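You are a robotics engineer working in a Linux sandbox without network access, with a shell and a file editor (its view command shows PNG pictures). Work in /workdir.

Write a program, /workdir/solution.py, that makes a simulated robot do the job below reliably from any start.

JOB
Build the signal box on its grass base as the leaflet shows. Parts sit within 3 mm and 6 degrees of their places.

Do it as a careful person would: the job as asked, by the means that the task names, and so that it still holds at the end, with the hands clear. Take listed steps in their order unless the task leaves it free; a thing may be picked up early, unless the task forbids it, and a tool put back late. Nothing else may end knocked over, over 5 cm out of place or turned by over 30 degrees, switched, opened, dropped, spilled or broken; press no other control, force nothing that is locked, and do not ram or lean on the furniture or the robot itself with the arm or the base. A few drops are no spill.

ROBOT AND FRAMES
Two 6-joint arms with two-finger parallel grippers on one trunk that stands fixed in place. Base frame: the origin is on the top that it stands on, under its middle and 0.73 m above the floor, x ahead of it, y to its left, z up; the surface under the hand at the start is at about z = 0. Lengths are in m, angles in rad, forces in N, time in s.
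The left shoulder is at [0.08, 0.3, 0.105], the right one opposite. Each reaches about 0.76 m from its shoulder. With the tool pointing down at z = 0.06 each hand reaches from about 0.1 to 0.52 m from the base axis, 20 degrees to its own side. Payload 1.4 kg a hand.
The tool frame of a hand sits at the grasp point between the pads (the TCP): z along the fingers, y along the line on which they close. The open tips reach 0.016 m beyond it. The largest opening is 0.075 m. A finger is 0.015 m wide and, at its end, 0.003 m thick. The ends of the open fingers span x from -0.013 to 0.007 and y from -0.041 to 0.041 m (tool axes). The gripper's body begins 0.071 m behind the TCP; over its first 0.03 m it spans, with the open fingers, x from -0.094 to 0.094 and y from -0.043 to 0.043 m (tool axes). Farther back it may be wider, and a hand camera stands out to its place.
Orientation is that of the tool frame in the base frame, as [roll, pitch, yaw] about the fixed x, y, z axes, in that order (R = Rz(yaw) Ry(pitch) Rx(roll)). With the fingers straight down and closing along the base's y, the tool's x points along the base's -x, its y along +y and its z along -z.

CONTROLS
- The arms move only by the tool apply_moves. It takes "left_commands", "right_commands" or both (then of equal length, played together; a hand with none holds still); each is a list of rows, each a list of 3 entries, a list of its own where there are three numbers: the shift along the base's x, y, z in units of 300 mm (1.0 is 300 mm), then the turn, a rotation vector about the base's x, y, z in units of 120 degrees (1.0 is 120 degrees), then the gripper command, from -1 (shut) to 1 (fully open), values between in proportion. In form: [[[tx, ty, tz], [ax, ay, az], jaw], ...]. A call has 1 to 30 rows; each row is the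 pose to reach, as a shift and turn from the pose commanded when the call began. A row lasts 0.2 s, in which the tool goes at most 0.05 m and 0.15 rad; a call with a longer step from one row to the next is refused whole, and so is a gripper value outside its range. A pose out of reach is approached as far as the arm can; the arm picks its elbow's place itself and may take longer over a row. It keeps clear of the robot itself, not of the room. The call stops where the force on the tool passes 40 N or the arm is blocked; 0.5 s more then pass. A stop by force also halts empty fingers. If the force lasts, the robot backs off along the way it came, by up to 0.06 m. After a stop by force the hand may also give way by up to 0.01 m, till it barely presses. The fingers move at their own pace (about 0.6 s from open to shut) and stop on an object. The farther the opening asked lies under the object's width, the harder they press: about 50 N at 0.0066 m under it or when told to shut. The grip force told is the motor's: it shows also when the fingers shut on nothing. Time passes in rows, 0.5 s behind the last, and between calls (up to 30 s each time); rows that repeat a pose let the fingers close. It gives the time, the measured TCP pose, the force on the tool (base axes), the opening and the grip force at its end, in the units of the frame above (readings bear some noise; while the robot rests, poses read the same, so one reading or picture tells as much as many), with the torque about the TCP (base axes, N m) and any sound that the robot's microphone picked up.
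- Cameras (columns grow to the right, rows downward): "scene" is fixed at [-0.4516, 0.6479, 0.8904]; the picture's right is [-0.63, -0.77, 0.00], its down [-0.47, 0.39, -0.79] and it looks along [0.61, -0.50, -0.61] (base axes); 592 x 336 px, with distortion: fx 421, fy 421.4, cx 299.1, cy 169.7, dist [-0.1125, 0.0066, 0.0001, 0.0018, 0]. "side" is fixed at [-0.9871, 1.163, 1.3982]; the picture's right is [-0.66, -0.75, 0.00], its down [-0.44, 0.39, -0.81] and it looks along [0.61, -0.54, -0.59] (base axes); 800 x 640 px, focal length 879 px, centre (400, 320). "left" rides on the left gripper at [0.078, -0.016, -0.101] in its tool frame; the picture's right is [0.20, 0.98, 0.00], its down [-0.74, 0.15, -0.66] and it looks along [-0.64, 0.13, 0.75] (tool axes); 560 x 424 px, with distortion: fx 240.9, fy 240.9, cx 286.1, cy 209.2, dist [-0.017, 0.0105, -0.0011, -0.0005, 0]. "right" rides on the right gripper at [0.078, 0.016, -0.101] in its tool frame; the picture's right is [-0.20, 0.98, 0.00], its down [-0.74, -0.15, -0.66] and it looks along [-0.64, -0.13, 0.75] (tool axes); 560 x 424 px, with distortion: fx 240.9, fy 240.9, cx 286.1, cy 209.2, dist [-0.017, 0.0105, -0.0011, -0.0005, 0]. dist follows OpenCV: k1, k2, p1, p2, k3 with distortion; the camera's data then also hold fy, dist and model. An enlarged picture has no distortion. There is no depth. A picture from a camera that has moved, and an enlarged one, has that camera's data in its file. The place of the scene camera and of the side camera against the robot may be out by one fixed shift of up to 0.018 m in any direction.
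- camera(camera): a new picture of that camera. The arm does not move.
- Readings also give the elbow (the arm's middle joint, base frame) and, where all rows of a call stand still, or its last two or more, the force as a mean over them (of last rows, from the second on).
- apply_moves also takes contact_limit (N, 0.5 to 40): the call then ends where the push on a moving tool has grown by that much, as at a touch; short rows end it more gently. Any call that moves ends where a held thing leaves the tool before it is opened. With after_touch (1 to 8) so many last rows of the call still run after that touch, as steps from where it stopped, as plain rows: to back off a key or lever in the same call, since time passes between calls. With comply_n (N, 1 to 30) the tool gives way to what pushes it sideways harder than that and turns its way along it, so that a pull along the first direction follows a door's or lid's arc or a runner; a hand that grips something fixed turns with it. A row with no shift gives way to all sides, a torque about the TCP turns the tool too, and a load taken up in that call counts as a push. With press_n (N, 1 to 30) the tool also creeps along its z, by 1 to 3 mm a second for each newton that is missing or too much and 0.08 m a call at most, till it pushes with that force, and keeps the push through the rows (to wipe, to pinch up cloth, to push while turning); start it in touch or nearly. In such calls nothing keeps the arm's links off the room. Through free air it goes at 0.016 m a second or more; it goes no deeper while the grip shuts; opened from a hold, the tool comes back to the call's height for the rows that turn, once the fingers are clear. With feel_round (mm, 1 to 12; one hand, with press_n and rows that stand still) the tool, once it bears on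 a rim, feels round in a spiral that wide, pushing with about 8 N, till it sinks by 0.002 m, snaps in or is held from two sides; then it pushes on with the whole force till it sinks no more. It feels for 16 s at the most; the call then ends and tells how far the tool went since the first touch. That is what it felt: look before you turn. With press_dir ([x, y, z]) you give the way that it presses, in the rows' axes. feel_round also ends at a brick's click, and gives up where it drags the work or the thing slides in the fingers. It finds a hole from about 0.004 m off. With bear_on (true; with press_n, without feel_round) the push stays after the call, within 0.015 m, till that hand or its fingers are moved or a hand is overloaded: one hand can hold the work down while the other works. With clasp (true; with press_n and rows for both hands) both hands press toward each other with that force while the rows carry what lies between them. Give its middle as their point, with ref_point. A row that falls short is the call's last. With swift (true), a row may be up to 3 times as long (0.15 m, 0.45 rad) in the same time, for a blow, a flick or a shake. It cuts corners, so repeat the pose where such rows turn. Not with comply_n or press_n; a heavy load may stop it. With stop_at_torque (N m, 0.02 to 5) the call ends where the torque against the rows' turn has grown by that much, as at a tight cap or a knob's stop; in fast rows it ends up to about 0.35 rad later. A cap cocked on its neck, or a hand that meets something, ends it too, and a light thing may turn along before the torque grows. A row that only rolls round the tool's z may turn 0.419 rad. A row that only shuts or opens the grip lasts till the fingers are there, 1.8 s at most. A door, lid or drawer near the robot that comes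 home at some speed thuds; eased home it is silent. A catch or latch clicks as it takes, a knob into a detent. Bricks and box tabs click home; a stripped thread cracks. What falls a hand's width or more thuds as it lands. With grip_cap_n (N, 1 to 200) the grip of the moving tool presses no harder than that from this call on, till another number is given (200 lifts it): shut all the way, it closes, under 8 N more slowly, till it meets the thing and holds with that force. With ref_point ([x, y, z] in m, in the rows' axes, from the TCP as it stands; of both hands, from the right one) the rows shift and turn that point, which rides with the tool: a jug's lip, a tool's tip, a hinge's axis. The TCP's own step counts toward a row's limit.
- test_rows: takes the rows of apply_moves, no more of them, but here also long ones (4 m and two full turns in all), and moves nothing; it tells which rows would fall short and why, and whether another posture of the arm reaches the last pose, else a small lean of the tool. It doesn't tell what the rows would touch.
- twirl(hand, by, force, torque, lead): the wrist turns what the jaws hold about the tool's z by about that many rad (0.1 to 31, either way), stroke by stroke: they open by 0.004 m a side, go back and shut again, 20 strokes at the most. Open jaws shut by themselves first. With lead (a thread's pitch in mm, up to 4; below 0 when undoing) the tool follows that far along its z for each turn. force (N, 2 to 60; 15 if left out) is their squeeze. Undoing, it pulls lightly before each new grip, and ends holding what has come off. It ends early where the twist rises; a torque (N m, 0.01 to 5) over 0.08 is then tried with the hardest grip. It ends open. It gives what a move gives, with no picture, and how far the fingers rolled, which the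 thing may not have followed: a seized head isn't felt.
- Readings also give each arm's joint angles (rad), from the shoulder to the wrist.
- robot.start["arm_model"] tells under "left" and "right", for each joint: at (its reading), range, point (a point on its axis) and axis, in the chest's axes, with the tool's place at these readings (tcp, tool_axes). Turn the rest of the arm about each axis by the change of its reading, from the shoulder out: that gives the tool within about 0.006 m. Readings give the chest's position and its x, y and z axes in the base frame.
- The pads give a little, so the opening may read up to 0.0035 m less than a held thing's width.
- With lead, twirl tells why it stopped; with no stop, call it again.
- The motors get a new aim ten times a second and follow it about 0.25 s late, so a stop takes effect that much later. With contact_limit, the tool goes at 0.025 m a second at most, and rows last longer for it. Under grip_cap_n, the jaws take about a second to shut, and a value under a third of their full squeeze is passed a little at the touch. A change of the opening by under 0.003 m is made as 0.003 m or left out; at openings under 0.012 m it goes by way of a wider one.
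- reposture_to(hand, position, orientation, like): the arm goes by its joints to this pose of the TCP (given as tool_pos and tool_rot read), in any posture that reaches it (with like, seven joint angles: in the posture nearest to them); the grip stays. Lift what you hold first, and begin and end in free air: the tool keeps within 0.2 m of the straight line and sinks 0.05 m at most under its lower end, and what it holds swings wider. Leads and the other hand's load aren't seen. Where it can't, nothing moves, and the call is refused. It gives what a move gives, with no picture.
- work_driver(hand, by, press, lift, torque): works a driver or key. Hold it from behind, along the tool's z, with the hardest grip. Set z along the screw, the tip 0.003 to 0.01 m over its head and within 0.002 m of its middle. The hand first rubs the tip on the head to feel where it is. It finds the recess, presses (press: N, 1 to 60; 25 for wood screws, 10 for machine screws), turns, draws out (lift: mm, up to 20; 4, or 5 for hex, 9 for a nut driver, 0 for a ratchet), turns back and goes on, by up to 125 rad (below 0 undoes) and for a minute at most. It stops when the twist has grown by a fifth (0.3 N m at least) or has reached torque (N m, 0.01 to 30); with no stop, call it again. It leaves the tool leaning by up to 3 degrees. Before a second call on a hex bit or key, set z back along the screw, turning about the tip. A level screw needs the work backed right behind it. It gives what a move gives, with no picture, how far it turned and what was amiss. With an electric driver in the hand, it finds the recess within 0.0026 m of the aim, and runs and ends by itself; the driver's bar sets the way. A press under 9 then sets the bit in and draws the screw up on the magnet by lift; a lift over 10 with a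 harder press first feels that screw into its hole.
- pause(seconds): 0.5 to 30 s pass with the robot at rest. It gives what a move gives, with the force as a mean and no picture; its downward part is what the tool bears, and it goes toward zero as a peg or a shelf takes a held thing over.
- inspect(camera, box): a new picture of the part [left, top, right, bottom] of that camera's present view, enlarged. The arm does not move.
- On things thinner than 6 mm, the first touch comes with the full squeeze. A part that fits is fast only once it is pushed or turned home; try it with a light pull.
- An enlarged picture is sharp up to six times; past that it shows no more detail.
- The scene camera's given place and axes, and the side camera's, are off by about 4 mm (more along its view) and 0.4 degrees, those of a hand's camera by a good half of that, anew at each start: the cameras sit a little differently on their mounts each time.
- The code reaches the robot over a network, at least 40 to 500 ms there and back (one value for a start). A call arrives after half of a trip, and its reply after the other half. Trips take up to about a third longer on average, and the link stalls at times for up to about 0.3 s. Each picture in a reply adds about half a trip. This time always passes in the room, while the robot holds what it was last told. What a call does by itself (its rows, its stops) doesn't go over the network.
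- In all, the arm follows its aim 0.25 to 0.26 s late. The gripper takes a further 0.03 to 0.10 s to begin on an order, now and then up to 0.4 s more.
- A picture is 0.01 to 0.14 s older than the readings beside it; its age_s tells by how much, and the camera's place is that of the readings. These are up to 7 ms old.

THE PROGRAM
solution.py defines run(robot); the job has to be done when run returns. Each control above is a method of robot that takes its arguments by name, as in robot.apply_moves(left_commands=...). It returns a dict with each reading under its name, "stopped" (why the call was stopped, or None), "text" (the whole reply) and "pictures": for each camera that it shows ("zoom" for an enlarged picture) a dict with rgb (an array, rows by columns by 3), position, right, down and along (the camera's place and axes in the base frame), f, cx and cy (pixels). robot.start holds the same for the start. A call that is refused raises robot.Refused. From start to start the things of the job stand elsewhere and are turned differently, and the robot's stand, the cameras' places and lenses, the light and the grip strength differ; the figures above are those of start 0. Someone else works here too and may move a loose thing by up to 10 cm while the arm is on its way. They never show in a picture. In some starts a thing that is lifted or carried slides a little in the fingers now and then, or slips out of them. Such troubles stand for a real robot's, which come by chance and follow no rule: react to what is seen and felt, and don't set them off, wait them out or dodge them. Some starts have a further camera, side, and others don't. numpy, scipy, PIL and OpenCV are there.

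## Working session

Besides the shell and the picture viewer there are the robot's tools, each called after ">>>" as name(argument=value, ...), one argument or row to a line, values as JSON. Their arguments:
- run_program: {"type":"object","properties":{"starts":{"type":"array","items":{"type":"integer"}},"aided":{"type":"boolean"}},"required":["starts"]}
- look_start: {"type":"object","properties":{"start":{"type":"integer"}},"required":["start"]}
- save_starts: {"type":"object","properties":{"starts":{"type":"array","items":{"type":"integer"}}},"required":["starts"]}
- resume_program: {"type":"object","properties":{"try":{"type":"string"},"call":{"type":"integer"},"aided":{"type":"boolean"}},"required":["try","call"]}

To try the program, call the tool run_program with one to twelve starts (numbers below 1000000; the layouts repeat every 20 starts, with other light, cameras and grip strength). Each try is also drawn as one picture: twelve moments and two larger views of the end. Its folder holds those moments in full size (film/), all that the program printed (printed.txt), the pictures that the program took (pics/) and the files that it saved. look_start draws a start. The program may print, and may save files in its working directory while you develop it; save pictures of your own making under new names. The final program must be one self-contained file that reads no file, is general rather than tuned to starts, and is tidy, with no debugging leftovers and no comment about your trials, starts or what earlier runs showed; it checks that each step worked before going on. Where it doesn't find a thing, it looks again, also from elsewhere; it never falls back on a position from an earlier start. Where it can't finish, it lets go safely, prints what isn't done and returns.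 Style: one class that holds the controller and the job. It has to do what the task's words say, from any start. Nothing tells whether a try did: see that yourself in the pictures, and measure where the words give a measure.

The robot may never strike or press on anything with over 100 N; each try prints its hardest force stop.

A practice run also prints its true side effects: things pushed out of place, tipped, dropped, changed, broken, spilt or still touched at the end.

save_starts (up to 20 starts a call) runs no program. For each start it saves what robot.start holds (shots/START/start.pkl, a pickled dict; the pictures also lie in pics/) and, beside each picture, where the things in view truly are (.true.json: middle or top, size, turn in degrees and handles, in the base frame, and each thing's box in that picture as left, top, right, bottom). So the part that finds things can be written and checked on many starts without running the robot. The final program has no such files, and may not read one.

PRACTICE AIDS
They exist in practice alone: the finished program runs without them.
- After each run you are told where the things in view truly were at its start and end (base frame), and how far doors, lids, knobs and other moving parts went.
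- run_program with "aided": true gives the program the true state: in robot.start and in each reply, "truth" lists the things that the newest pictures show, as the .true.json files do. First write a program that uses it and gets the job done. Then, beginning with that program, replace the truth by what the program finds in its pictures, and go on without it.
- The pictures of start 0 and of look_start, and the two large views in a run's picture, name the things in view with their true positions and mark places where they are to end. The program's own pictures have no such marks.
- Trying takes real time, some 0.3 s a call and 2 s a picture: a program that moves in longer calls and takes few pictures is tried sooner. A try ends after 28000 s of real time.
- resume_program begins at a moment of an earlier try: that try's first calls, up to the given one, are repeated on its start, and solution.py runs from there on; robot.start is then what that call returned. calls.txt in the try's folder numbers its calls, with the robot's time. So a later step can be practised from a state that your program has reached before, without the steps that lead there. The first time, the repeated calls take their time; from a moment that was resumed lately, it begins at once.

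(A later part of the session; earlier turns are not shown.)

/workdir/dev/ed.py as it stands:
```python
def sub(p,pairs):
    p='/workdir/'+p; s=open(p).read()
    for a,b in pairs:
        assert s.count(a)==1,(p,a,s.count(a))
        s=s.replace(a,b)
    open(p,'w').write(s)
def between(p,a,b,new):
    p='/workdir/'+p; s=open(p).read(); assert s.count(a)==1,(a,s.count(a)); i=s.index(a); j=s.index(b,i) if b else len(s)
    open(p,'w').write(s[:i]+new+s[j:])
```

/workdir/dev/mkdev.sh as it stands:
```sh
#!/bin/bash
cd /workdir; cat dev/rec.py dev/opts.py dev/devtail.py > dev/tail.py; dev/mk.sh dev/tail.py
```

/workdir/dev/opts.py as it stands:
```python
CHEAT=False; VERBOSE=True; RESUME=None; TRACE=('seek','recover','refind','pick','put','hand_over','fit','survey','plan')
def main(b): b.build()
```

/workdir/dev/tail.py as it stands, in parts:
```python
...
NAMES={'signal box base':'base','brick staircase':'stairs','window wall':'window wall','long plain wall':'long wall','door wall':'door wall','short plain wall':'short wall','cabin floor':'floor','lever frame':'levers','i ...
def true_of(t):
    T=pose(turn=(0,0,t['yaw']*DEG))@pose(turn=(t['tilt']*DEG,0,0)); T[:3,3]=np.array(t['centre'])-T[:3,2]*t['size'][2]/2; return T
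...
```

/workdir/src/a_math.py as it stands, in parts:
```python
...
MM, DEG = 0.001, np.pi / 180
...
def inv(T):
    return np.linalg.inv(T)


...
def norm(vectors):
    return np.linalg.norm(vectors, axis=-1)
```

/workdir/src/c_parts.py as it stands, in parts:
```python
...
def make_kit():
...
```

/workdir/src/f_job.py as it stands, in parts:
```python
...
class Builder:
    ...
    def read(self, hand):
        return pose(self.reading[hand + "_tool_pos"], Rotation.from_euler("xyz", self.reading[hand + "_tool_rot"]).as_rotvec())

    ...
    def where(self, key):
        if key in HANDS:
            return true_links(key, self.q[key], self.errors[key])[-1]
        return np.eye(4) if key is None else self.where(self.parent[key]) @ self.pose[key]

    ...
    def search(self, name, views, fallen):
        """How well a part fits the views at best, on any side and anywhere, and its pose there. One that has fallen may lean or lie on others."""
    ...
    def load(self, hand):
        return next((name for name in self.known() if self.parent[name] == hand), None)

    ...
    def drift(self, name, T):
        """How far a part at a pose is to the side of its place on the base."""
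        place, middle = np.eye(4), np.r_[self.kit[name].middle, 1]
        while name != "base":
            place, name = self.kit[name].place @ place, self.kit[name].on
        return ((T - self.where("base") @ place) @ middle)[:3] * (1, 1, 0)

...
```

```bash
cd /workdir; sed -n 760,991p src/f_job.py; cat dev/devtail.py; cat dev/rec.py
```

```text
        merits = []
        for camera in cameras[free]:
            seen, sight = carry(inv(camera), points), camera[:3, 3] - points.mean(0)
            depth = cast([(shape, inv(camera) @ T) for shape, T in scene], seen[:, :2] / seen[:, 2:])[0]
            shown = (depth > seen[:, 2] - 2 * MM) & (coverage(camera, points)[0] > 0) & ~blocked(carry(inv(camera), worker[1, :14, :3]), worker[1, :14, 3], seen[:, :2] / seen[:, 2:])
            merits.append(shown.mean() * (0.3 + norm(np.cross(own, sight)) / norm(own) / norm(sight)) / norm(sight) ** 0.5)
        if merits:
            self.travel(watcher, q[free[np.argmax(merits)]])

    # ---- handling

    def surroundings(self, name, poses, margin):
        thing = self.things[name]
        return carry(np.array(poses), thing.box + np.sign(thing.box - thing.middle) * margin).reshape(-1, 3)

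    def check(self, hand, name, needed=True):
        """Measures a part in an enlarged picture, and gives it up as lost if it isn't there."""
        misses = self.misses[name]
        shown = name in self.observe(hand, self.surroundings(name, [self.where(name)], 0.008))
        if self.misses[name] > misses or misses and needed and not shown:
            raise RuntimeError(f"the {name} is not where it was")

    def approach(self, hand, tool, lift, name):
        """Goes to well above a tool pose and makes sure that a part there, and the loose ones round it, haven't been moved."""
        self.travel(hand, self.solve(hand, raised(off_foot(tool), self.ceiling(hand, off_foot(tool), max(lift, 0.07)))))
        self.observe(hand)
        self.check(hand, name)
        for other in self.known():
            if self.misses.get(other) and self.parent[other] is None:
                self.check(hand, other, needed=False)

    def holds(self, hand):
        return max(self.width[hand] - 4 * MM, 0.5 * MM) < self.reading[hand + "_opening"] < self.width[hand] + 2 * MM

    def grip(self, name, plan):
        """Shuts the fingers on a part, if they have come to where they can take it."""
        self.width[plan.hand], self.poor_grip = plan.width, abs(plan.skew) > 0.1
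        if self.stray(plan.hand, self.where(name) @ plan.grasp @ askew(plan.skew)) > 5 * MM:
            raise RuntimeError(f"the fingers can't get to the {name}")
        self.set_jaw(plan.hand, 0)
        if not self.holds(plan.hand):
            raise RuntimeError(f"the fingers missed the {name}")
        self.attach(name, plan.hand)
        self.pose[name] = askew(plan.skew) @ self.pose[name]
        self.loosen(name, about(inv(self.pose[name]), spread(1, 1.5 + 12 * abs(plan.skew))))

    def pick(self, name, plan):
        hand, lift = plan.hand, self.headroom(name, self.where(name))
        flat = np.ptp(carry(self.where(name), self.things[name].box)[:, 2]) < 9 * MM

        def tool(height=0):
            return raised(self.where(name) @ plan.grasp @ askew(plan.skew), height)

        self.failed.append((hand, tool()))
        self.park(OTHER[hand], [self.solve(hand, tool())])
        self.jaw[hand] = min(WIDEST, plan.width + 0.04)
        self.approach(hand, tool(), lift, name)
        self.set_jaw(hand, plan.straddle)
        self.settle(hand, tool(0.6 * lift), 1.2 * MM)
        self.check(hand, name)
        for height in (5 * MM, -3 * MM * flat):
            touched = self.reach(hand, tool(height), pace=0.005, contact_limit=8)
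            if self.where(hand)[2, 3] > tool(2 * MM if touched else max(height, 0) + 4 * MM)[2, 3]:
                raise RuntimeError(f"the fingers were held up on their way down to the {name}")
        self.grip(name, plan)
        self.rise(hand, max(lift, 0.04))
        self.failed.clear()

    def hand_over(self, name, plan):
        taker, giver = plan.hand, OTHER[plan.hand]
        offering = self.solve(giver, plan.meeting @ inv(self.pose[name]))
        self.park(taker, [offering])
        self.travel(giver, offering)
        self.jaw[taker] = min(WIDEST, plan.width + STRADDLE[0])
        self.travel(taker, self.solve(taker, self.where(name) @ plan.grasp @ WITHDRAWAL[-1]))
        self.loosen(name, 0.04 * self.doubt(name))
        for way in WITHDRAWAL[[2, 1, 0]]:
            self.watch(giver, name, self.where(name))
            if self.reach(taker, self.where(name) @ plan.grasp @ way, pace=0.005, contact_limit=10):
                raise RuntimeError(f"the fingers met something on their way to the {name}")
        self.grip(name, plan)
        self.set_jaw(giver, self.width[giver] + STRADDLE[0])
        self.reach(giver, self.where(giver) @ WITHDRAWAL[-1], pace=0.007)

    def watch(self, hand, name, goal):
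        """Measures the held part and what is round its goal, with both hands' cameras."""
        points = self.surroundings(name, [self.where(name), goal], 0.015)
        shown = [self.observe(eye, points) for eye in (OTHER[hand], hand)]
        if self.misses["base"] and "base" not in map(self.parent.get, sum(shown, [])):
            raise RuntimeError("the base is not where it was")
        return shown

    def slid(self, name, plan):
        """Whether the held part sits so differently in the fingers that the room found for them no longer holds."""
        knuckle = np.array([0, 0, -0.05, 1])
        return norm((inv(self.pose[name]) - plan.grasp) @ knuckle) > 6 * MM

    def above(self, name, goal):
        """How high the highest corner of a part is above where it should be."""
        corners = self.things[name].box
        return (carry(self.where(name), corners) - carry(goal, corners))[:, 2].max()

    def lower(self, hand, name, goal, force):
        """Lets the held part straight down till it bears on something."""
        while (height := self.above(name, goal)) > -2 * MM:
            if self.reach(hand, raised(goal, max(height - 0.015, -3 * MM)) @ inv(self.pose[name]), pace=0.002, contact_limit=force) or height < 0.012:
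                return

    def feel(self, hand):
        """Feels round for the hole with a held part that bears on its rim."""
        self.play(hand, [self.read(hand)] * 2, press_n=5, press_dir=[0, 0, -1], feel_round=3)

    def put(self, name, plan):
        hand, thing = plan.hand, self.things[name]
        entry = thing.entry if plan.spot is None else 0

        def goal(height=0):
            return raised(self.aim(name, plan), height)

        self.park(OTHER[hand], [self.solve(hand, goal() @ inv(self.pose[name]))])
        self.loosen(name, 0.04 * self.doubt(name))
        self.approach(hand, goal() @ inv(self.pose[name]), self.headroom(name, goal()), "base")
        self.station(hand, name, goal())
        self.watch(hand, name, goal())
        if self.slid(name, plan):
            return
        for attempt in range(6):
            inside = self.above(name, goal()) < entry - 8 * MM
            if not inside:
                self.settle(hand, goal(entry + 4 * MM) @ inv(self.pose[name]), MM)
                self.watch(hand, name, goal())
                if self.slid(name, plan):
                    return self.rise(hand, 0.04)
                if self.stray(hand, goal(entry + 4 * MM) @ inv(self.pose[name])) > (0.7 * MM if entry else 2 * MM):
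                    self.settle(hand, goal(entry + 4 * MM) @ inv(self.pose[name]), 0.6 * MM)
            self.lower(hand, name, goal(), 10 if inside else 5)
            if entry and self.above(name, goal()) > max(entry - 3 * MM, 2.5 * MM):
                self.feel(hand)
                self.lower(hand, name, goal(), 5)
            self.watch(hand, name, goal())
            centred = not entry or attempt > 2 or norm(self.drift(name, self.where(name))) < 1.7 * MM
            if centred and self.above(name, goal()) < (2.2 if entry else 4.5 + 1.5 * attempt) * MM:
                break
        else:
            self.poor_grip = True
            raise RuntimeError(f"the {name} doesn't go in")
        self.stopovers += plan.spot is not None
        self.set_jaw(hand, plan.release)
        self.attach(name, "base" if plan.spot is None else None)
        self.loosen(name, about(pose(thing.middle), spread(0.7, 1)))
        self.rise(hand, self.headroom(name, goal()))
        self.watch(hand, name, goal())

    def seated(self, name):
        if name not in self.known() or self.parent[name] in HANDS:
            return False
        miss = [twist_of(inv(seat) @ self.where(name)) for seat in self.seats(name)]
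        return any(norm(m[:3]) < 2.5 * MM and norm(m[3:5 if self.things[name].round else 6]) < 4.5 * DEG for m in miss)

    def advance(self, name):
        """Takes the next step toward seating a part: finding what is missing comes first."""
        astray = [n for n in self.kit if n in self.lost or self.setbacks and self.misses[n] and self.parent[n] is None]
        if self.lost & set(BOARDS):
            self.survey()
        elif astray:
            self.refind(astray[0])
        elif self.parent[name] not in HANDS:
            self.pick(name, self.plan(name))
        else:
            plan = self.plan(name)
            (self.put if plan.meeting is None else self.hand_over)(name, plan)

    def recover(self):
        """Gets the hands clear after a setback."""
        for hand in HANDS:
            name = self.load(hand)
            if name and not self.holds(hand):
                self.attach(name, None)
                self.misses[name] = 1
            if not self.load(hand) and self.jaw[hand] == 0:
                self.set_jaw(hand, self.reading[hand + "_opening"] + RELEASE[0])
            if self.where(hand)[2, 3] < 0.15:
                self.rise(hand, 0.06)

    def fit(self, name):
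        """Seats a part, and recovers from each setback on the way."""
        trouble, self.setbacks, self.stopovers = None, 0, 0
        for _ in range(80):
            try:
                if trouble:
                    self.recover()
                elif self.seated(name):
                    return
                else:
                    self.advance(name)
                trouble = None
            except (RuntimeError, self.robot.Refused) as setback:
                trouble = setback
                self.setbacks += 1
                if self.setbacks > 18:
                    raise
        raise RuntimeError(f"the {name} doesn't stay in its place")

    def let_go(self, hand):
        """Sets down what a hand still holds: on a free spot if there is a way, else gently where it is."""
        with suppress(RuntimeError, self.robot.Refused):
            spots = self.spots(name := self.load(hand))
            plan = self.transfer(name, None, spots)
            if plan.cost < np.inf:
                plan.spot = spots[plan.goal]
                self.put(name, plan)
        if name := self.load(hand):
            with suppress(RuntimeError, self.robot.Refused):
                self.reach(hand, raised(self.where(hand), -self.where(hand)[2, 3]), pace=0.005, contact_limit=5)
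            self.attach(name, None)
            self.set_jaw(hand, self.width[hand] + RELEASE[0])
            self.rise(hand, 0.06)

    def build(self):
        try:
            while self.undone:
                self.fit(self.undone[0])
                self.undone.pop(0)
        except Exception as trouble:
            print(f"Not done ({trouble}). Not in place: {', '.join(self.undone)}.")
        for hand in HANDS:
            with suppress(RuntimeError, self.robot.Refused):
                self.recover()
            with suppress(RuntimeError, self.robot.Refused):
                if self.load(hand):
                    self.let_go(hand)
                self.park(hand)

NAMES={'signal box base':'base','brick staircase':'stairs','window wall':'window wall','long plain wall':'long wall','door wall':'door wall','short plain wall':'short wall','cabin floor':'floor','lever frame':'levers','iron stove':'stove','glazed cabin':'cabin','slate roof':'roof','brick chimney':'chimney','water butt':'butt'}
def true_of(t):
    T=pose(turn=(0,0,t['yaw']*DEG))@pose(turn=(t['tilt']*DEG,0,0)); T[:3,3]=np.array(t['centre'])-T[:3,2]*t['size'][2]/2; return T
RESUME_FILE=RESUME and '/workdir/runs/%s/ck%d.pkl'%RESUME
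class Dev(Builder):
    def __init__(s,r):
        s.out=open('log.txt','w',buffering=1); s.troubles=[]; s.depth=0; s.meas=[]; 
        if RESUME:
            ck=pickle.load(open(RESUME_FILE,'rb')); r.truth=ck.pop('truth'); now=r.start; r.start=dict(now,pictures=ck['lens']); r.offset=RESUME[1]
        super().__init__(r)
        if RESUME: s.__dict__.update(ck); s.take(now)
    def say(s,*a): print('%d'%(len(s.robot.log)+s.robot.offset),' '.join(' '.join(map(str,a)).split()).replace('[ ','[').replace(' ]',']'),file=s.out)
    def truth(s): return {NAMES[n]:t for n,t in s.robot.truth.items() if n in NAMES}
    def measure(s,view,name):
        r=super().measure(view,name)
        if r is not None: s.meas.append(name.split()[0]+('' if r else '(MISS)'))
        return r
    def observe(s,hand,points=None):
        s.meas=[]; r=super().observe(hand,points); 
        if VERBOSE>1 or 'MISS' in ''.join(s.meas): s.say('obs',hand[0],'wide' if points is None else 'zoom',' '.join(s.meas))
        return r
    def search(s,name,views,fallen):
        l,T=super().search(name,views,fallen); t=s.truth().get(name); e=None
        if t and T is not None:
            p=360/len(s.kit[name].twins[:24] if s.kit[name].round else s.kit[name].twins[:2] if 'wall' in name else s.kit[name].twins)
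            e=np.r_[(T[:3,3]+T[:3,2]*t['size'][2]/2-t['centre'])*1000,(np.degrees(np.arctan2(T[1,0],T[0,0]))-t['yaw']+p/2)%p-p/2,np.degrees(np.arccos(np.clip(T[2,2],-1,1)))-t['tilt']]
        s.say('search',name,round(l,2),None if e is None else e.round())
        return l,T
    def merits(s,name):
        r=super().merits(name); s.say('ends',name,r[0].round(3).tolist()); return r
    def study(s,middle,half):
        s.say('study',np.round(middle,2),half); super().study(middle,half)
    def find_panel(s,name,near):
        super().find_panel(name,near); t=s.robot.truth.get('signal box '+name); T=s.where(name)@at(96*(name=='leaflet'))
        if t: s.say('panel',name,((T[:2,3]-t['centre'][:2])*1000).round(),round(np.degrees(twist_of(T)[5])-t['yaw']-90))
    KEEP='pose parent cov errors q jaw width lost misses setbacks ground front sides mount lens reading undone poor_grip'.split()
    def advance(s,name):
        pickle.dump(dict({k:getattr(s,k) for k in s.KEEP},truth=s.robot.truth),open('ck%d.pkl'%(len(s.robot.log)+s.robot.offset),'wb')); return super().advance(name)
    def feel(s,hand):
        a=s.where(hand); super().feel(hand); s.say('FEEL',(s.where(hand)-a)[:3,3]*1000,s.reading['stopped'],s.reading['text'][:250] if VERBOSE else '')
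    def plan(s,name):
        t=time.process_time(); p=super().plan(name); G=s.where(name)@p.grasp
        s.say('plan',name,p.hand,'cost %.1f'%p.cost,'pass' if not hasattr(p,'spot') else 'spot' if p.spot is not None else 'seat',(p.grasp[:3,3]*1000).round(),'dir',p.grasp[:3,2],'w',p.width,'skew %.2f'%p.skew if p.skew else '','%.1fs'%(time.process_time()-t)); return p
    def reach(s,hand,*targets,**k):
        r=super().reach(hand,*targets,**k); target=targets[-1]; d=(s.where(hand)-target)[:3,3]*1000
        if VERBOSE and len(targets)==1: s.say('reach z %.1f'%(target[2,3]*1000),d.round(1),'F',np.array(s.reading[hand+'_ft_force']),'op %.1f'%(s.reading[hand+'_opening']*1000),(s.reading['stopped'] or '')[:40])
        return r
    def settle(s,hand,target,tol):
        n=len(s.robot.log); super().settle(hand,target,tol)
        if VERBOSE: s.say('settle',len(s.robot.log)-n,'%.1f'%(s.stray(hand,target)*1000))
    def watch(s,hand,name,goal):
        r=super().watch(hand,name,goal); s.seen=' '.join(''.join(c for c,n in (('P',name),('b','base'),('o',s.kit[name].on)) if n in x) or '-' for x in r); s.rel(name); return r
    def rel(s,name):
        th=s.kit[name]; m=min((twist_of(inv(x)@s.where(name)) for x in s.seats(name)),key=lambda m:norm(m[3:])); tr=s.truth(); x=''
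        if name in tr and 'base' in tr:
            a=(inv(true_of(tr['base']))@np.r_[tr[name]['centre'],1])[:3]*1000; b=(inv(s.where('base'))@s.where(name)@[0,0,tr[name]['size'][2]/2,1])[:3]*1000; x='err %s tilt %s'%((b-a).round(1),tr[name]['tilt'])
        s.say('  rel',s.seen,(m[:3]*1000).round(1),np.degrees(m[3:]).round(1),x)
    def verdict(s):
        tr=s.truth(); B=inv(true_of(tr['base'])); out=[]
        for name in list(s.kit)[1:]:
            P=np.eye(4); n=name
            while n!='base': P,n=s.kit[n].place@P,s.kit[n].on
            t=tr[name]; d=norm((B@np.r_[t['centre'],1]-P@[0,0,t['size'][2]/2,1])[:3])*1000; p=360/(2 if 'wall' in name else len(s.kit[name].twins))
            y=0 if s.kit[name].round else abs((t['yaw']-tr['base']['yaw']-np.degrees(twist_of(P)[5])+p/2)%p-p/2)
            out.append((round(float(d),1),round(y),t['tilt'],name))
        bad=[o for o in out if o[0]>3 or o[1]>4 or o[2]>4]
        return 'BAD %d %s'%(len(bad),bad[:2]) if bad else 'OK %s'%(max(out),)
def traced(n):
    f=getattr(Dev,n)
    def g(s,*a,**k):
        s.say('>',n,*[x if isinstance(x,str) else '' for x in a]); s.depth+=1
        try: return f(s,*a,**k)
        except (RuntimeError,s.robot.Refused) as e:
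            if not getattr(e,'told',0): e.told=1; s.say('!!',e); s.troubles.append(str(e)[:60])
            raise
        finally: s.depth-=1
    setattr(Dev,n,g)
for n in TRACE: traced(n)
def run(robot):
    r=Rec(robot); b=Dev(r); t=time.process_time()
    try: main(b)
    except Exception: print('\n'.join(l[:150] for l in traceback.format_exc().split('\n')[-9:] if '~' not in l and '^' not in l))
    try: r.camera(camera='scene'); v=b.verdict()
    except Exception as e: v=repr(e)
    print('cpu %d'%(time.process_time()-t),v,b.troubles[:6]); b.say('END',v)
    r.save()

import pickle, time, traceback
np.set_printoptions(precision=2, suppress=True, linewidth=200)
def pack(r):
    return dict(r,pictures={c:dict(p,rgb=cv2.imencode('.jpg',p['rgb'][...,::-1],[cv2.IMWRITE_JPEG_QUALITY,97,cv2.IMWRITE_JPEG_SAMPLING_FACTOR,cv2.IMWRITE_JPEG_SAMPLING_FACTOR_444])[1]) for c,p in r['pictures'].items()}) if r.get('pictures') else r
class Rec:
    offset=0
    def __init__(s, robot):
        s.r, s.start, s.Refused, s.log, s.truth = robot, robot.start, robot.Refused, [], {t['name']: t for t in robot.start.get('truth', [])}
    def __getattr__(s, name):
        def call(**k):
            r = getattr(s.r, name)(**k)
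            s.truth.update({t['name']: t for t in r.get('truth', [])})
            s.log.append((name, k, pack(r))); return r
        return call
    def save(s):
        pickle.dump(dict(start=s.start, log=s.log), open('rec.pkl', 'wb'))
```

```bash
cd /workdir; grep -n "levers" runs/038_start225/log.txt | head -20; awk '/> fit levers/,/> fit cabin/' runs/038_start225/log.txt | cut -c1-200 | head -120
```

```text
14:56 search levers 0.77 [-4. 5. 2. 1. 0.]
207:388 > fit levers
208:388 > plan levers
209:388 plan levers left cost 2.8 seat [-5. 0. 23.] dir [0.26 0. -0.97] w 0.014 0.3s
210:388 > pick levers
214:400 > plan levers
215:400 plan levers left cost 1.3 seat [-5. 0. 22.] dir [0.26 -0. -0.97] w 0.014 0.0s
216:400 > put levers
219:411 obs l zoom base floor levers(MISS) cabin
225:419 obs l zoom base floor stove levers(MISS) cabin
229:426 obs l zoom base floor stove levers(MISS) cabin
232:430 obs l zoom base floor stove levers(MISS) cabin
236:435 obs l zoom base floor stove levers(MISS) cabin
239:438 obs l zoom base floor stove levers(MISS) cabin
242:441 obs l zoom base floor stove levers(MISS) cabin
245:444 obs l zoom base floor stove levers(MISS) cabin
249:450 obs l zoom base floor stove levers(MISS) cabin
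252:453 obs l zoom base floor stove levers(MISS) cabin
256:457 obs l zoom base floor stove levers(MISS) cabin
258:457 !! the levers doesn't go in
388 > fit levers
388 > plan levers
388 plan levers left cost 2.8 seat [-5. 0. 23.] dir [0.26 0. -0.97] w 0.014 0.3s
388 > pick levers
395 settle 1 0.8
397 reach z 37.8 [-0.5 -0.7 0.4] F [0.2 0.2 -0.2] op 28.4
398 reach z 32.8 [0.1 0.4 -0.5] F [-1.7 -0.2 0.8] op 28.4
400 > plan levers
400 plan levers left cost 1.3 seat [-5. 0. 22.] dir [0.26 -0. -0.97] w 0.014 0.0s
400 > put levers
406 rel o bo [0.8 -3.2 73.2] [-0.8 -0.9 -0.1] err [0.1 0.9 2.1] tilt 1
409 settle 3 1.1
411 obs l zoom base floor levers(MISS) cabin
411 rel Po bo [-0.6 0.3 8.5] [0.1 -0.3 0.1] err [0.5 -0.6 2.4] tilt 0
413 settle 2 0.4
414 reach z 97.6 [0.7 0.5 4.4] F [-1.9 1.9 -0.7] op 12.8 stopped in row 8 (left hand): the force
416 rel Po bo [0.9 0.7 2.2] [0.2 -0.4 -0.2] err [0.8 -0.2 2.1] tilt 1
417 settle 1 0.9
419 obs l zoom base floor stove levers(MISS) cabin
419 rel Po bo [-0.7 1.1 6.3] [0.3 0.3 -0.2] err [0.9 -0.2 2.2] tilt 0
423 settle 4 0.7
424 reach z 97.4 [0.4 -0.7 4.4] F [-1.7 1.3 -1.4] op 12.8 stopped in row 9 (left hand): the force
426 obs l zoom base floor stove levers(MISS) cabin
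426 rel Po bo [0.4 0.2 2.3] [-0. -0.1 -0.2] err [1.3 0.1 2.2] tilt 1
428 settle 2 0.9
430 obs l zoom base floor stove levers(MISS) cabin
430 rel Po bo [-0.5 0.1 7.2] [0.2 0.2 -0.2] err [1.6 1.2 3.1] tilt 1
432 settle 2 0.7
433 reach z 97.3 [0.1 -0. 4.6] F [-1.2 2.7 -1.1] op 12.8 stopped in row 7 (left hand): the force
435 obs l zoom base floor stove levers(MISS) cabin
435 rel Po bo [0.5 0.1 2.2] [-0.3 -0.5 0.3] err [1.2 0.2 2.1] tilt 1
436 settle 1 0.6
438 obs l zoom base floor stove levers(MISS) cabin
438 rel Po bo [0.4 0.1 9.] [-0. -0.1 0.1] err [1.1 0.3 2.8] tilt 1
439 reach z 97.3 [0.3 -0.1 5.] F [-1.2 1.6 -0.7] op 12.8 stopped in row 8 (left hand): the force
441 obs l zoom base floor stove levers(MISS) cabin
441 rel Po bo [0.5 0.3 2.7] [-0. -0.3 -0.1] err [1.1 0. 2.5] tilt 1
442 settle 1 0.8
444 obs l zoom base floor stove levers(MISS) cabin
444 rel Po bo [-0.3 0.9 8.4] [0.2 0.1 -0.2] err [1.4 0.4 2.3] tilt 1
447 settle 3 0.4
448 reach z 97.3 [0.4 -0.1 5.] F [-1.2 1.9 -1.1] op 12.8 stopped in row 9 (left hand): the force
450 obs l zoom base floor stove levers(MISS) cabin
450 rel Po bo [0.4 0.2 2.5] [-0.3 -0.7 -0.2] err [1.3 -0. 2.4] tilt 1
451 settle 1 1.0
453 obs l zoom base floor stove levers(MISS) cabin
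453 rel Po bo [-1.2 1. 8.8] [0.1 0.2 -0.1] err [1.3 -0.1 2.6] tilt 1
454 settle 1 0.4
455 reach z 97.3 [0.7 0.8 4.5] F [0.2 -1.2 3.1] op 12.8 stopped in row 7 (left hand): the force
457 obs l zoom base floor stove levers(MISS) cabin
457 rel Po bo [0.4 0.2 2.3] [-0. 0. -0.1] err [1.1 0.1 2.1] tilt 1
457 !! the levers doesn't go in
457 > recover
458 > plan levers
458 plan levers left cost 5.1 spot [-4. 0. 21.] dir [0.26 -0.02 -0.97] w 0.014 1.3s
458 > put levers
462 obs l wide base long(MISS) floor levers cabin roof chimney
465 rel - bo [-17.2 -150.5 -14.8] [0.2 -0.3 -31.3] err [1.2 0.8 3.] tilt 1
468 settle 3 1.5
470 rel - b [-18.3 -152.3 -68.2] [-0.1 -0. -32.9] err [0.8 0.7 2.5] tilt 1
471 reach z 26.8 [1.2 -2.6 6.] F [-1.4 3.4 -0.5] op 12.8 stopped in row 5 (left hand): the force
473 rel - b [-15.5 -154.6 -67.5] [-0.3 -0.6 -32.9] err [0.3 0.6 2.3] tilt 1
477 rel - Pb [-19.3 -153.6 -69.6] [-5.4 -2.1 -31.9] err [3.3 0.1 4.1] tilt 11
477 > plan levers
477 plan levers right cost 2.9 seat [3. 0. 24.] dir [-0.26 0. -0.97] w 0.014 0.5s
477 > pick levers
484 settle 2 0.5
486 reach z 36.6 [-0.1 0.5 -0.2] F [-0.6 -0.3 0.2] op 28.4
487 reach z 31.6 [-1. 0.8 1.1] F [0.8 0.4 0.8] op 28.4
489 > plan levers
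489 plan levers right cost 0.2 seat [1. -0. 25.] dir [-0.26 0. -0.97] w 0.014 0.0s
489 > put levers
496 rel Pbo Pbo [3. -0.3 70.3] [-2.9 -4.9 -1.6] err [-0. 0.6 2.1] tilt 6
498 settle 2 0.8
500 rel Pbo bo [-0.6 -0. 7.2] [0.5 -0. 0.4] err [0.8 0.2 2.] tilt 1
503 settle 3 0.9
504 reach z 100.9 [0.6 -0.8 4.3] F [0.5 -0.2 2.2] op 12.4 stopped in row 9 (right hand): the force
506 rel Pbo bo [-1.1 -0.1 1.2] [-0.2 0.3 -0.1] err [0.2 0.3 2.] tilt 0
510 rel Pbo bo [-0.5 -0.6 1.2] [0.4 0.1 0.5] err [0.8 -0.4 2.] tilt 0
510 > fit cabin
```

```bash
cd /workdir; cat src/c_parts.py; cat dev/t66.py
```

```text
# ---------------------------------------------------------------- the kit (mm; origin under the middle of each part)

def both(half):
    return -half, half


def corner_boxes(xs, ys, zs, paint, top=None):
    return [box(a * np.array(xs), b * np.array(ys), zs, paint, top) for a in (1, -1) for b in (1, -1)]


def pinch(middle, axis, width, cost=0.0):
    """Two faces that the pads can take, around a point of the part."""
    return SimpleNamespace(middle=np.array(middle) * MM, axis=np.array(axis, float), width=width * MM, cost=cost)


def pinches_round(heights, width, count, cost=0.0):
    return [pinch((0, 0, z), (np.cos(a), np.sin(a), 0), width, cost) for z in heights for a in np.arange(count) * np.pi / count]


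def part(pieces, solid=None, pinches=(), place=None, entry=0, turns=1, lies=(), alike=(), courses=(), on="base"):
    """A part's looks and, where simpler, its solid; its place on the part that bears it and the height above that at
    which it enters; in how many turns about its upright it is the same; the sides it can fall on; the turns after which
    it looks nearly the same, and the heights of mortar lines that tell these apart."""
    thing = model(pieces)
    thing.solid, thing.pinches, thing.place, thing.entry = body(solid or pieces), pinches, place, entry * MM
    thing.round, thing.courses, thing.on = turns > 4, courses, on
    thing.rests = pose(turn=np.array([(0, 0, 0), *lies]) * DEG)
    thing.half_turns, thing.ways = (pose(thing.middle) @ pose(turn=np.array(angles) * DEG) @ pose(-thing.middle)
                                    for angles in (180 * np.eye(3), [(0, 0, 0), *alike]))
    thing.twins = pose(turn=np.outer(np.arange(turns), (0, 0, 2 * np.pi / turns)))
    return thing


def wall(half, place, openings=(), courses=()):
    slab = [box(both(half), both(2.5), (0, 54), "brick", "red")]
    trim = [decal for x, w, z0, z1, paint in openings for decal in (
        box((x - w, x + w), both(2.6), (z0, z1), "cream"),
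        box((x - w + 1.5, x + w - 1.5), both(2.7), (z0 + 1.5 * (z0 > 0), z1 - 3.4), paint))]
    faces = [pinch((x, 0, z), (0, 1, 0), 5, abs(x) / 20) for x in (-12, 0, 12) for z in (36, 44)]
    edges = [pinch((x, y, 27), (0, 0, 1), 54) for x in both(half - 10) + both(0.6 * half) for y in both(1)]
    ends = [pinch((0, y, 27), (1, 0, 0), 55) for y in both(1) if half < 30]
    return part(slab + trim, slab, faces + edges + ends, place, entry=54, turns=2, lies=[(90, 0, 0)],
                alike=[(0, angle, 0) for angle in ((90, 180, 270) if half < 30 else (180,))], courses=courses)


def make_kit():
    X, Y, Z = np.eye(3)
    sides = [(90, 0, 0), (-90, 0, 0)]
    kit = {}

    slab = [box(both(102), both(66), (0, 16.2), "earth", "grass")]
    posts = [p for xs, ys, z in (((52.5, 62.4), (28.4, 38.3), 70), ((48.5, 52.5), (24.4, 28.4), 69.2),
                                 ((58.4, 62.4), (24.4, 28.4), 69.2), ((48.5, 52.5), (34.3, 38.3), 69.2))
             for p in corner_boxes(xs, ys, (16, z), "brick", "red")]
    kit["base"] = part(slab + posts + [box(both(62.4), both(38.3), (15, 16.3), "stone")]
                       + kerb(79.7, -9, 11.7, 43.8, 4, (16, 19.8), "stone") + ring(-82.6, -22.2, (10.8, 13.7), (16, 21), "stone"),
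                       slab + corner_boxes((48.5, 62.4), (24.4, 38.3), (16, 70), "brick")
                       + [box((64, 95.5), (-57, 39), (16, 20), "stone"), box((-96, -69), (-36, -8.5), (16, 21), "stone")])

    barrel = [lathe([(8.2, 0), (9.7, 1.5), (9.7, 26)], "barrel")]
    kit["butt"] = part(barrel + [lathe([(9.9, z), (9.9, z + 2)], "black") for z in (5, 19)], barrel,
                       pinches_round((13, 17, 21), 19.4, 12) + [pinch((0, 0, 13), Z, 26, 1)], at(-82.6, -22.2, 16), entry=5, turns=24,
                       lies=sides[:1], alike=[(180, 0, 0)])

    parapet = [piece([(x, y, z) for x in (6, 11) for y, z in ((-43, 0), (43, 0), (43, 78), (15, 78), (-43, 21))], "brick", "stone")]
    steps = [box((-11, 6), (-43 + 6.4 * i, -43 + 6.4 * (i + 1) if i < 9 else 43), (0, 6.2 * (i + 1)), "brick", "stone") for i in range(10)]
    flight = [piece([(x, y, z) for x in (-11, 6) for y, z in ((-43, 0), (43, 0), (43, 62), (14.6, 62), (-43, 6.2))], "brick")]
    kit["stairs"] = part(parapet + steps, parapet + flight,
                         [pinch((0, y, z), X, 22) for y, z in ((8, 38), (16, 46), (24, 46))] + [pinch((8.5, y, 70), X, 5, 1) for y in (20, 28)]
                         + [pinch((8.5, -18, 39), X, 5, 4), pinch((-6, 28, 31), Z, 62, 3)],
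                         at(79.7, -9, 16), entry=5, lies=[(0, 90, 0), (0, -90, 0), (-90, 0, 0)])

    kit["short wall"] = wall(27.5, at(55.45, 0, 16, 90), courses=5 + 5.7 * np.arange(9))
    kit["long wall"] = wall(51.5, at(0, 31.35, 16), courses=(2.5, 11.1, 22.4, 33.7, 42.4, 45))
    kit["door wall"] = wall(27.5, at(-55.45, 0, 16, 90), [(0, 10.6, 0, 41.4, "green")])
    kit["window wall"] = wall(51.5, at(0, -31.35, 16), [(x, 8.6, 16.3, 41.3, "black") for x in (-28, 0, 28)])

    deck = [box(both(47), both(23), (0, 5), "board"), box(both(62), both(38), (5, 9), "board"),
            box(both(56), both(33), (9, 13), "board"), box((-19, 11), (8, 22), (13, 33), "desk")]
    kit["floor"] = part(deck + kerb(-8, -17, 28.4, 7.4, 3.2, (13, 16), "slate") + ring(36, 14.1, (8.6, 11.6), (13, 16.7), "slate"),
                        deck + [box((-40, 24), (-28, -6), (12, 16), "slate"), box((24.5, 47.5), (2.5, 25.5), (12, 17), "slate")],
                        [pinch((-4, 15, 26), Y, 14), pinch((-4, 15, 26), X, 30, 0.5)], at(0, 0, 65), entry=5)

    kit["stove"] = part([lathe([(7.7, 0), (7.7, 19.8), (6.2, 21.8)], "black"), lathe([(2.4, 21.8), (2.4, 33)], "black", 12)], None,
                        pinches_round((12,), 15, 12) + pinches_round((27,), 4.8, 12, 6), at(36, 14.1, 13), entry=4, turns=24, lies=sides[:1], on="floor")

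    frame_ = [box(both(28), both(7), (0, 11), "black")]
    levers = [box((8 * i - 25.5, 8 * i - 22.5), both(1.5), (11, 23.7), paint)
              for i, paint in enumerate(("yellow", "red", "blue", "cream", "blue", "red", "yellow"))]
    kit["levers"] = part(frame_ + levers, frame_ + [box(both(25.5), both(1.5), (11, 30), "black")],
                         [pinch((0, 0, 9), Y, 14), pinch((0, 0, 7), X, 56, 4)], at(-8, -17, 13), entry=4, turns=2, lies=sides[:1], on="floor")

    bars = [box((x - 1, x + 1), (s * 36.2, s * 37.8), (15, 39), "green") for x in np.arange(-2, 3) * 19.4 for s in (1, -1)]
    kit["cabin"] = part(kerb(0, 0, 58, 34, 4, (0, 15), "cream") + kerb(0, 0, 58, 34, 4, (39, 44), "cream") + bars
                        + corner_boxes((57.9, 62.2), (33.9, 38.2), (0, 44.1), "green") + corner_boxes((60.2, 61.8), (10, 12), (15, 39), "green")
                        + [box((61, 62.3), (13, 33.4), (2, 39), "green")], kerb(0, 0, 58, 34, 4, (0, 44), "cream"),
                        [pinch((x, s * 36, 38), Y, 4, abs(x) / 20) for s in (1, -1) for x in (-15, 0, 15)]
                        + [pinch((s * 60, 0, 38), X, 4, 1.5) for s in (1, -1)], at(0, 0, 9), entry=4,
                        lies=sides, alike=[(0, 0, 180)], on="floor")

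    hip = piece([(x, y, z) for a, b, z in ((68, 44, 8.2), (46, 10.2, 27)) for x in both(a) for y in both(b)], "slate")
    kit["roof"] = part([box(both(57), both(33), (0, 5), "cream"), box(both(68), both(44), (5, 8.2), "cream"), hip,
                        box(both(18), both(7), (26, 39.4), "cream")] + kerb(36, 0, 7.5, 7.5, 3.2, (26, 32), "slate"), None,
                       [pinch((0, 0, 34), Y, 14)], at(0, 0, 39), entry=5, alike=[(0, 0, 180)], on="cabin")

    kit["chimney"] = part([box(both(7), both(7), (0, 28.5), "brick", "red"), lathe([(4.4, 28.5), (3.8, 38)], "clay", 12)], None,
                          pinches_round((15, 21), 14, 2) + pinches_round((25,), 14, 2, 1) + pinches_round((33,), 8.3, 4, 2), at(36, 0, 26), entry=6, turns=4, lies=sides[:1], on="roof")
    return kit


def panel(pieces, sides):
    """A pale thing that is found by the contrast along some of its sides, each given by its ends and the way inward."""
    thing = part(pieces)
    thing.rim = np.concatenate([np.linspace(a, b, 20) for a, b, _ in sides]) * MM
    thing.inward = np.repeat([inward for _, _, inward in sides], 20, 0)
    return thing


def make_furniture():
    board = panel([box(both(155), both(125), (0, 8), "board"), box((148, 155), both(125), (8, 26), "wood", "board")],
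                  [((-155, -120, 8), (-155, 120, 8), (1, 0, 0))] + [((-150, 125 * s, 8), (130, 125 * s, 8), (0, -s, 0)) for s in both(1)])
    leaflet = panel([piece([(x, y, z) for x, z in ((0, 0), (135, 265), (193, 0)) for y in both(210)], "stone")],
                    [((0, 0, 0), (0, 205 * s, 0), (0.45, 0, 0.89)) for s in both(1)]
                    + [((3, 210 * s, 6), (70, 210 * s, 137), (0, -s, 0)) for s in both(1)])
    plates = [box((24, 96), (y - 100, y + 100), (0, 4), "robot") for y in both(300)]
    columns = [[(60 + 40 * np.cos(a), y + 40 * np.sin(a), z) for z in (60, 0, 145) for a in np.arange(8) * np.pi / 4] for y in both(300)]
    shunned = [piece([*plate.points / MM, *column[:8]], "robot") for plate, column in zip(plates, columns)]
    columns = [piece(column, "robot") for column in columns]
    return {"wall board": board, "roof board": board, "leaflet": leaflet, "feet": part(plates + columns, shunned + columns)}
from ck import *
import re
E={}; B0=None
for run in sys.argv[1:]:
    d=glob.glob(f'/workdir/runs/{run}*')[0]
    if not os.path.exists(d+'/rec.pkl'): continue
    R=pickle.load(open(d+'/rec.pkl','rb')); tr={}
    for rep in [R['start']]+[x[2] for x in R['log']]:
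        for t in rep.get('truth',[]):
            if t['name'] in NAMES: tr[NAMES[t['name']]]=t
    B0=B0 or make_kit(); B=inv(true_of(tr['base']))
    for name in list(B0)[1:]:
        P=np.eye(4); n=name
        while n!='base': P,n=B0[n].place@P,B0[n].on
        t=tr[name]; e=(B@np.r_[t['centre'],1]-P@[0,0,t['size'][2]/2,1])[:3]*1000
        if norm(e)<6: E.setdefault(name,[]).append(e)
for n,e in E.items(): e=np.array(e); print('%-12s'%n,len(e),'mean',e.mean(0),'sd',e.std(0),'top',np.sort(norm(e))[-4:])
```

```bash
cd /workdir; cat > dev/t70.py <<'EOF'
import glob,re,numpy as np,sys
np.set_printoptions(precision=2,suppress=True,linewidth=200)
D={}
for d in sorted(glob.glob('/workdir/runs/03[5678]*')):
    try: L=open(d+'/log.txt').read().split('\n')
    except: continue
    name=None; rels=[]
    for l in L+['> fit end']:
        m=re.search(r'> fit (.*)|(END)',l)
        if m:
            if name and len(rels)>1: D.setdefault(name,[]).append(rels[-2]+rels[-1])
            name=m.group(1); rels=[]
        m=re.search(r'rel .*?\[(.*?)\] \[(.*?)\] err \[(.*?)\]',l)
        if m: rels.append([float(x) for x in m.group(1).split()]+[float(x) for x in m.group(3).split()])
for n,a in D.items():
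    a=np.array(a); print('%-12s'%n,len(a),'held z',a[:,2].mean().round(2),a[:,2].std().round(2),a[:,2].max(),'| after rel',a[:,6:9].mean(0),a[:,6:9].std(0),'err',a[:,9:].mean(0),a[:,9:].std(0))
EOF
python3 dev/t70.py; cd dev; python3 t66.py $(ls ../runs | grep -E '^03[5678]')
```

```text
butt         24 held z 0.88 0.64 2.1 | after rel [ 0.01 -0.32  0.67] [0.64 0.74 0.9 ] err [-0.81  0.19  0.67] [0.62 1.01 0.9 ]
stairs       24 held z 0.99 0.4 1.8 | after rel [ 0.03 -0.34  0.89] [0.44 0.53 0.39] err [ 0.52 -0.22  0.88] [0.66 0.46 0.39]
short wall   24 held z 0.61 0.36 1.1 | after rel [ 0.05 -0.01  0.24] [0.67 0.48 0.7 ] err [0.54 0.04 0.2 ] [0.5  0.83 0.64]
long wall    22 held z 0.83 0.35 1.6 | after rel [ 0.04 -0.13  0.25] [0.36 0.25 0.39] err [0.   0.21 0.25] [0.78 0.49 0.39]
door wall    23 held z 0.8 0.43 1.7 | after rel [-0.01  0.03  0.43] [0.52 0.72 0.3 ] err [-0.39 -0.02  0.39] [0.53 0.64 0.35]
window wall  23 held z 0.73 0.44 1.7 | after rel [0.08 0.2  0.56] [0.41 0.32 0.39] err [-0.01 -0.3   0.56] [0.63 0.42 0.39]
floor        23 held z 0.92 0.37 1.6 | after rel [0.04 0.17 0.76] [0.37 0.61 0.22] err [0.23 0.02 0.25] [0.5  0.38 0.22]
stove        22 held z 0.79 0.58 2.0 | after rel [ 0.14 -0.03  0.45] [0.51 0.7  0.61] err [ 0.27 -0.01  0.78] [1.32 0.72 0.6 ]
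levers       22 held z 1.03 0.57 1.7 | after rel [ 0.   -0.17  1.14] [0.48 0.61 0.5 ] err [0.07 0.1  1.9 ] [0.64 0.64 0.57]
cabin        20 held z 0.26 0.32 0.9 | after rel [-0.22 -0.09  0.09] [0.47 0.43 0.19] err [0.07 0.12 0.71] [0.57 0.41 0.3 ]
roof         20 held z 0.01 0.23 0.4 | after rel [ 0.09  0.06 -0.1 ] [0.5  0.37 0.15] err [0.11 0.33 0.61] [0.49 0.45 0.26]
chimney      20 held z 0.62 0.42 1.3 | after rel [-0.03 -0.29  0.15] [0.52 0.73 0.5 ] err [0.39 0.02 0.69] [0.52 0.67 0.55]
butt         21 mean [0.41 0.02 0.  ] sd [0.74 0.76 0.  ] top [1.61 1.81 1.82 2.28]
stairs       21 mean [-0.68  0.07 -0.  ] sd [0.57 0.45 0.  ] top [1.36 1.36 1.37 2.12]
short wall   21 mean [-0.53  0.03  0.  ] sd [0.51 0.47 0.  ] top [1.14 1.24 1.43 1.77]
long wall    19 mean [-0.14 -0.19  0.  ] sd [0.5  0.48 0.  ] top [1.04 1.07 1.26 1.42]
door wall    21 mean [0.48 0.22 0.05] sd [0.45 0.65 0.21] top [1.14 1.44 1.48 1.49]
window wall  21 mean [-0.16  0.4   0.  ] sd [0.65 0.45 0.  ] top [1.3  1.35 1.37 1.45]
floor        21 mean [-0.1  0.1  0.5] sd [0.55 0.7  0.  ] top [1.5 1.5 1.5 1.5]
stove        21 mean [-0.15 -0.04  0.5 ] sd [0.65 0.91 0.  ] top [1.41 1.64 1.79 3.15]
levers       21 mean [-0.01  0.14  0.05] sd [0.69 0.9  0.21] top [1.41 2.07 2.09 2.13]
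cabin        20 mean [ 0.04 -0.02  0.1 ] sd [0.73 0.61 0.3 ] top [1.   1.41 1.41 1.73]
roof         20 mean [0.19 0.12 0.1 ] sd [1.03 0.86 0.3 ] top [2.   2.   2.24 2.24]
chimney      20 mean [-0.15  0.12  0.05] sd [1.01 1.19 0.22] top [2.06 2.47 2.52 2.78]
```

```bash
cd /workdir/dev; cat ck.py | head -30; cat > t71.py <<'EOF'
from ck import *
import re
B0=make_kit()
for d in sorted(glob.glob('/workdir/runs/03[5678]*')):
    if not os.path.exists(d+'/rec.pkl'): continue
    R=pickle.load(open(d+'/rec.pkl','rb')); tr={}
    for rep in [R['start']]+[x[2] for x in R['log']]:
        for t in rep.get('truth',[]):
            if t['name'] in NAMES: tr[NAMES[t['name']]]=t
    B=inv(true_of(tr['base'])); L=open(d+'/log.txt').read().split('\n'); name=None; errs={}; rels={}
    for l in L:
        m=re.search(r'> fit (.*)',l)
        if m: name=m.group(1)
        m=re.search(r'rel .*?\[(.*?)\] \[(.*?)\] err \[(.*?)\]',l)
        if m: errs[name]=np.array([float(x) for x in m.group(3).split()]); rels[name]=np.array([float(x) for x in (m.group(1)+' '+m.group(2)).split()])
    out=[]
    for name in ('floor','cabin','roof','chimney'):
        P=np.eye(4); n=name
        while n!='base': P,n=B0[n].place@P,B0[n].on
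        t=tr[name]; e=(B@np.r_[t['centre'],1]-P@[0,0,t['size'][2]/2,1])[:3]*1000
        if name in errs: out.append('%s %s est %s y%.1f'%(name[:2],e[:2].round(1),(e+errs[name])[:2].round(1),rels[name][5]))
    print(d[-8:],' | '.join(out))
EOF
python3 t71.py
```

```text
from fake import *
def restore(run,call):
    d=glob.glob(f'/workdir/runs/{run}*')[0]; ck=pickle.load(open(f'{d}/ck{call}.pkl','rb')); tr=ck.pop('truth')
    f=Fake(dict(ck['reading'],pictures=ck['lens'])); b=Builder(f); b.__dict__.update(ck); b.setbacks=0
    return b,{NAMES[n]:t for n,t in tr.items() if n in NAMES}
def why(b,hand,q):
    fr=true_links(hand,q[None],b.errors[hand]); sp=balls(fr); T=fr[:,-1]; G=gripper(hand,round(b.reading[hand+'_opening']/MM)); o={}
    o['other']=ball_gap(sp[:,2:],b.arm_balls(OTHER[hand],b.q[OTHER[hand]]))[0]-.01; o['mast']=ball_gap(sp[:,2:],MAST)[0]-.01; o['self']=ball_gap(sp[:,14:17],sp[:,2:6])[0]+.01; o['cam']=norm(carry(T,CAMERA_BODY[hand])-sp[:,2:6,:3]).min()-.064; o['out']=outreach(q)-.04
    for nm,(P,r) in (('arm',(sp[0,4:14,:3],sp[0,4:14,3])),('grip',(carry(T[0],G.probes),0))):
        x,y,z=P.T
        for k,v in (('ground',z-b.ground),('front',.9*(np.minimum(b.front+.4*z,BACK_WALL)-x)),('right',y-b.sides[0]),('left',b.sides[1]-y)): o[nm+k]=(v-r).min()
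    for n in b.known():
        if n!=b.load(hand):
            o[n]=min(gap(G,T,b.things[n].solid,b.where(n))[0],(nearness(b.things[n].solid,carry(inv(b.where(n)),sp[0,4:14,:3]))-sp[0,4:14,3]).min())
            if b.load(hand): o[n]=min(o[n],gap(b.things[b.load(hand)].solid,T@b.pose[b.load(hand)],b.things[n].solid,b.where(n))[0])
    return ' '.join('%s:%.0f'%(k,o[k]*1000) for k in sorted(o,key=o.get)[:3])
start123 fl [0. 0.] est [-0.2  0.3] y0.3 | ca [ 1. -0.] est [1.3 0.6] y0.2 | ro [1. 1.] est [0.9 1.4] y-0.0 | ch [1.  1.4] est [1.6 1.3] y-0.3
start124 fl [ 0. -0.] est [0.5 0.3] y-1.1 | ca [0.2 1. ] est [1.  0.9] y0.0 | ro [0.2 1. ] est [0.7 1.3] y-0.1 | ch [0.7 0.6] est [ 1.2 -0.1] y0.1
start126 fl [0. 0.] est [-0.3 -0.1] y0.2 | ca [-0.9  0.3] est [-1.9  1.3] y-0.0 | ro [-0.9  0.3] est [-0.8  0.5] y-0.1 | ch [-1.5  1.3] est [-1.6  1.5] y0.2
start130 fl [-0.6  1.3] est [0.  1.5] y-0.1 | ca [-0.9  0.4] est [-0.2  0.8] y0.0 | ro [-1.3 -0.6] est [-0.3 -0.3] y0.3 | ch [-1.5  0.1] est [-1.1 -0.8] y-1.7
start134 fl [-0.7  0.8] est [-0.5  0.7] y-0.1 | ca [-0.  0.] est [ 0.4 -0.2] y-0.3 | ro [0.8 0.7] est [0.4 0.7] y0.0 | ch [-0.5  0.4] est [0.3 0.5] y-0.1
_start51 fl [-0.9 -0.3] est [-0.5 -0.9] y-0.0 | ca [-0.9 -0.3] est [-0.5 -0.5] y0.1 | ro [-1.6 -1.6] est [-1.3 -0.3] y0.1 | ch [-1.8 -0.9] est [-0.9 -1.9] y0.2
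start145 fl [0.5 1.3] est [0.5 1.6] y0.0 | ca [0.9 0.4] est [ 0.9 -0.1] y0.3 | ro [0.9 0.4] est [ 0.6 -0.1] y0.0 | ch [0.9 2.6] est [0.5 2. ] y-0.3
start148 fl [0. 0.] est [ 0.1 -0.6] y0.0
start149 fl [-1.   0.2] est [-0.6  0.2] y-0.4 | ca [-1.1 -0.8] est [-0.5 -0.9] y-0.2 | ro [-1.1 -0.8] est [-0.8 -0. ] y-0.2 | ch [-1.8 -1.4] est [-0.8 -0.4] y-0.3
start157 fl [0. 1.] est [0.1 0.4] y0.0 | ca [0. 0.] est [-0.1  0.5] y-0.1 | ro [0. 0.] est [0.7 0.3] y0.0 | ch [-0. -1.] est [ 1.5 -0.3] y0.0
start201 fl [ 1.1 -0.9] est [ 1.1 -1. ] y0.0 | ca [1.  0.1] est [1.8 0.6] y-0.0 | ro [2.  0.2] est [3. 1.] y-0.1 | ch [1.1 0.2] est [ 2.1 -1.1] y-0.1
start209 fl [-0.2 -1. ] est [ 0.4 -0.2] y-0.2 | ca [-0.2 -1. ] est [ 0.2 -0.9] y-0.0 | ro [ 0. -0.] est [0.  1.3] y0.1 | ch [ 0.5 -0.3] est [0.5 0.2] y-0.6
start212 fl [-0.7 -0.7] est [ 0.2 -0.6] y-0.0 | ca [-0.7 -0.7] est [-0.4  0.1] y-0.1 | ro [-1.4  0. ] est [-0.6  0.1] y0.1 | ch [-1.3  0.1] est [-0.9  0.5] y-0.2
start213 fl [ 1. -1.] est [ 1.  -0.6] y0.2 | ca [1. 0.] est [ 0.5 -0.4] y0.1 | ro [1. 0.] est [0.7 0.1] y0.0 | ch [-0.  1.] est [-0.   0.1] y0.0
start215 fl [0. 0.] est [-0.4  0.5] y-0.4 | ca [0. 0.] est [-1.1  0.3] y0.2 | ro [1.  0.2] est [0.2 0.9] y-0.2 | ch [ 0.5 -0.3] est [0.5 0.3] y-0.1
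start220 fl [ 0. -0.] est [ 0.2 -0.6] y-0.2 | ca [ 0.9 -0.3] est [ 0.3 -0.6] y0.0 | ro [1.3 0.6] est [0.7 0.6] y0.2 | ch [ 1. -0.] est [ 0.6 -0.1] y0.3
start222 fl [0. 0.] est [-0.1  0. ] y-0.3 | ca [0. 0.] est [0.1 0. ] y0.2 | ro [ 0.9 -0.4] est [ 0.8 -0.7] y0.1 | ch [ 0.  -1.6] est [ 0.6 -0.9] y0.0
start223 fl [0. 1.] est [0.3 1.1] y-0.1 | ca [1. 1.] est [1.2 0.6] y0.0 | ro [1.1 2. ] est [1.2 2.4] y0.1 | ch [1.1 1.7] est [1.7 1.9] y0.0
start224 fl [0.2 1. ] est [-1.  1.] y-0.1 | ca [0.2 1. ] est [0.1 1.2] y0.1 | ro [0.2 1. ] est [0.5 1.1] y0.1 | ch [-0.3  0.8] est [-0.   1.2] y-0.0
start225 fl [-0.9 -0.4] est [-0.3 -0.4] y0.0 | ca [-0.5 -1.3] est [ 0.1 -1.4] y0.0 | ro [ 0.8 -1.8] est [ 0.8 -1.6] y-0.1 | ch [ 0.1 -2.5] est [-0.4 -1.6] y0.8
start226 fl [0. 0.] est [1.2 0.5] y0.1 | ca [0. 0.] est [-0.7  0.2] y0.0 | ro [-1.   0.3] est [-1.3  0.5] y-0.4 | ch [-1.2  0.3] est [-0.6  0.6] y0.1
```

```bash
cd /workdir; python3 - <<'EOF'
import sys; sys.path.insert(0,'dev')
from ed import *
sub('src/f_job.py',[("norm(self.drift(name, self.where(name))) < 1.7 * MM","norm(self.drift(name, self.where(name))) < (1.3 + 0.25 * attempt) * MM")])
EOF
dev/mkdev.sh
```

```text
1912 solution.py
```

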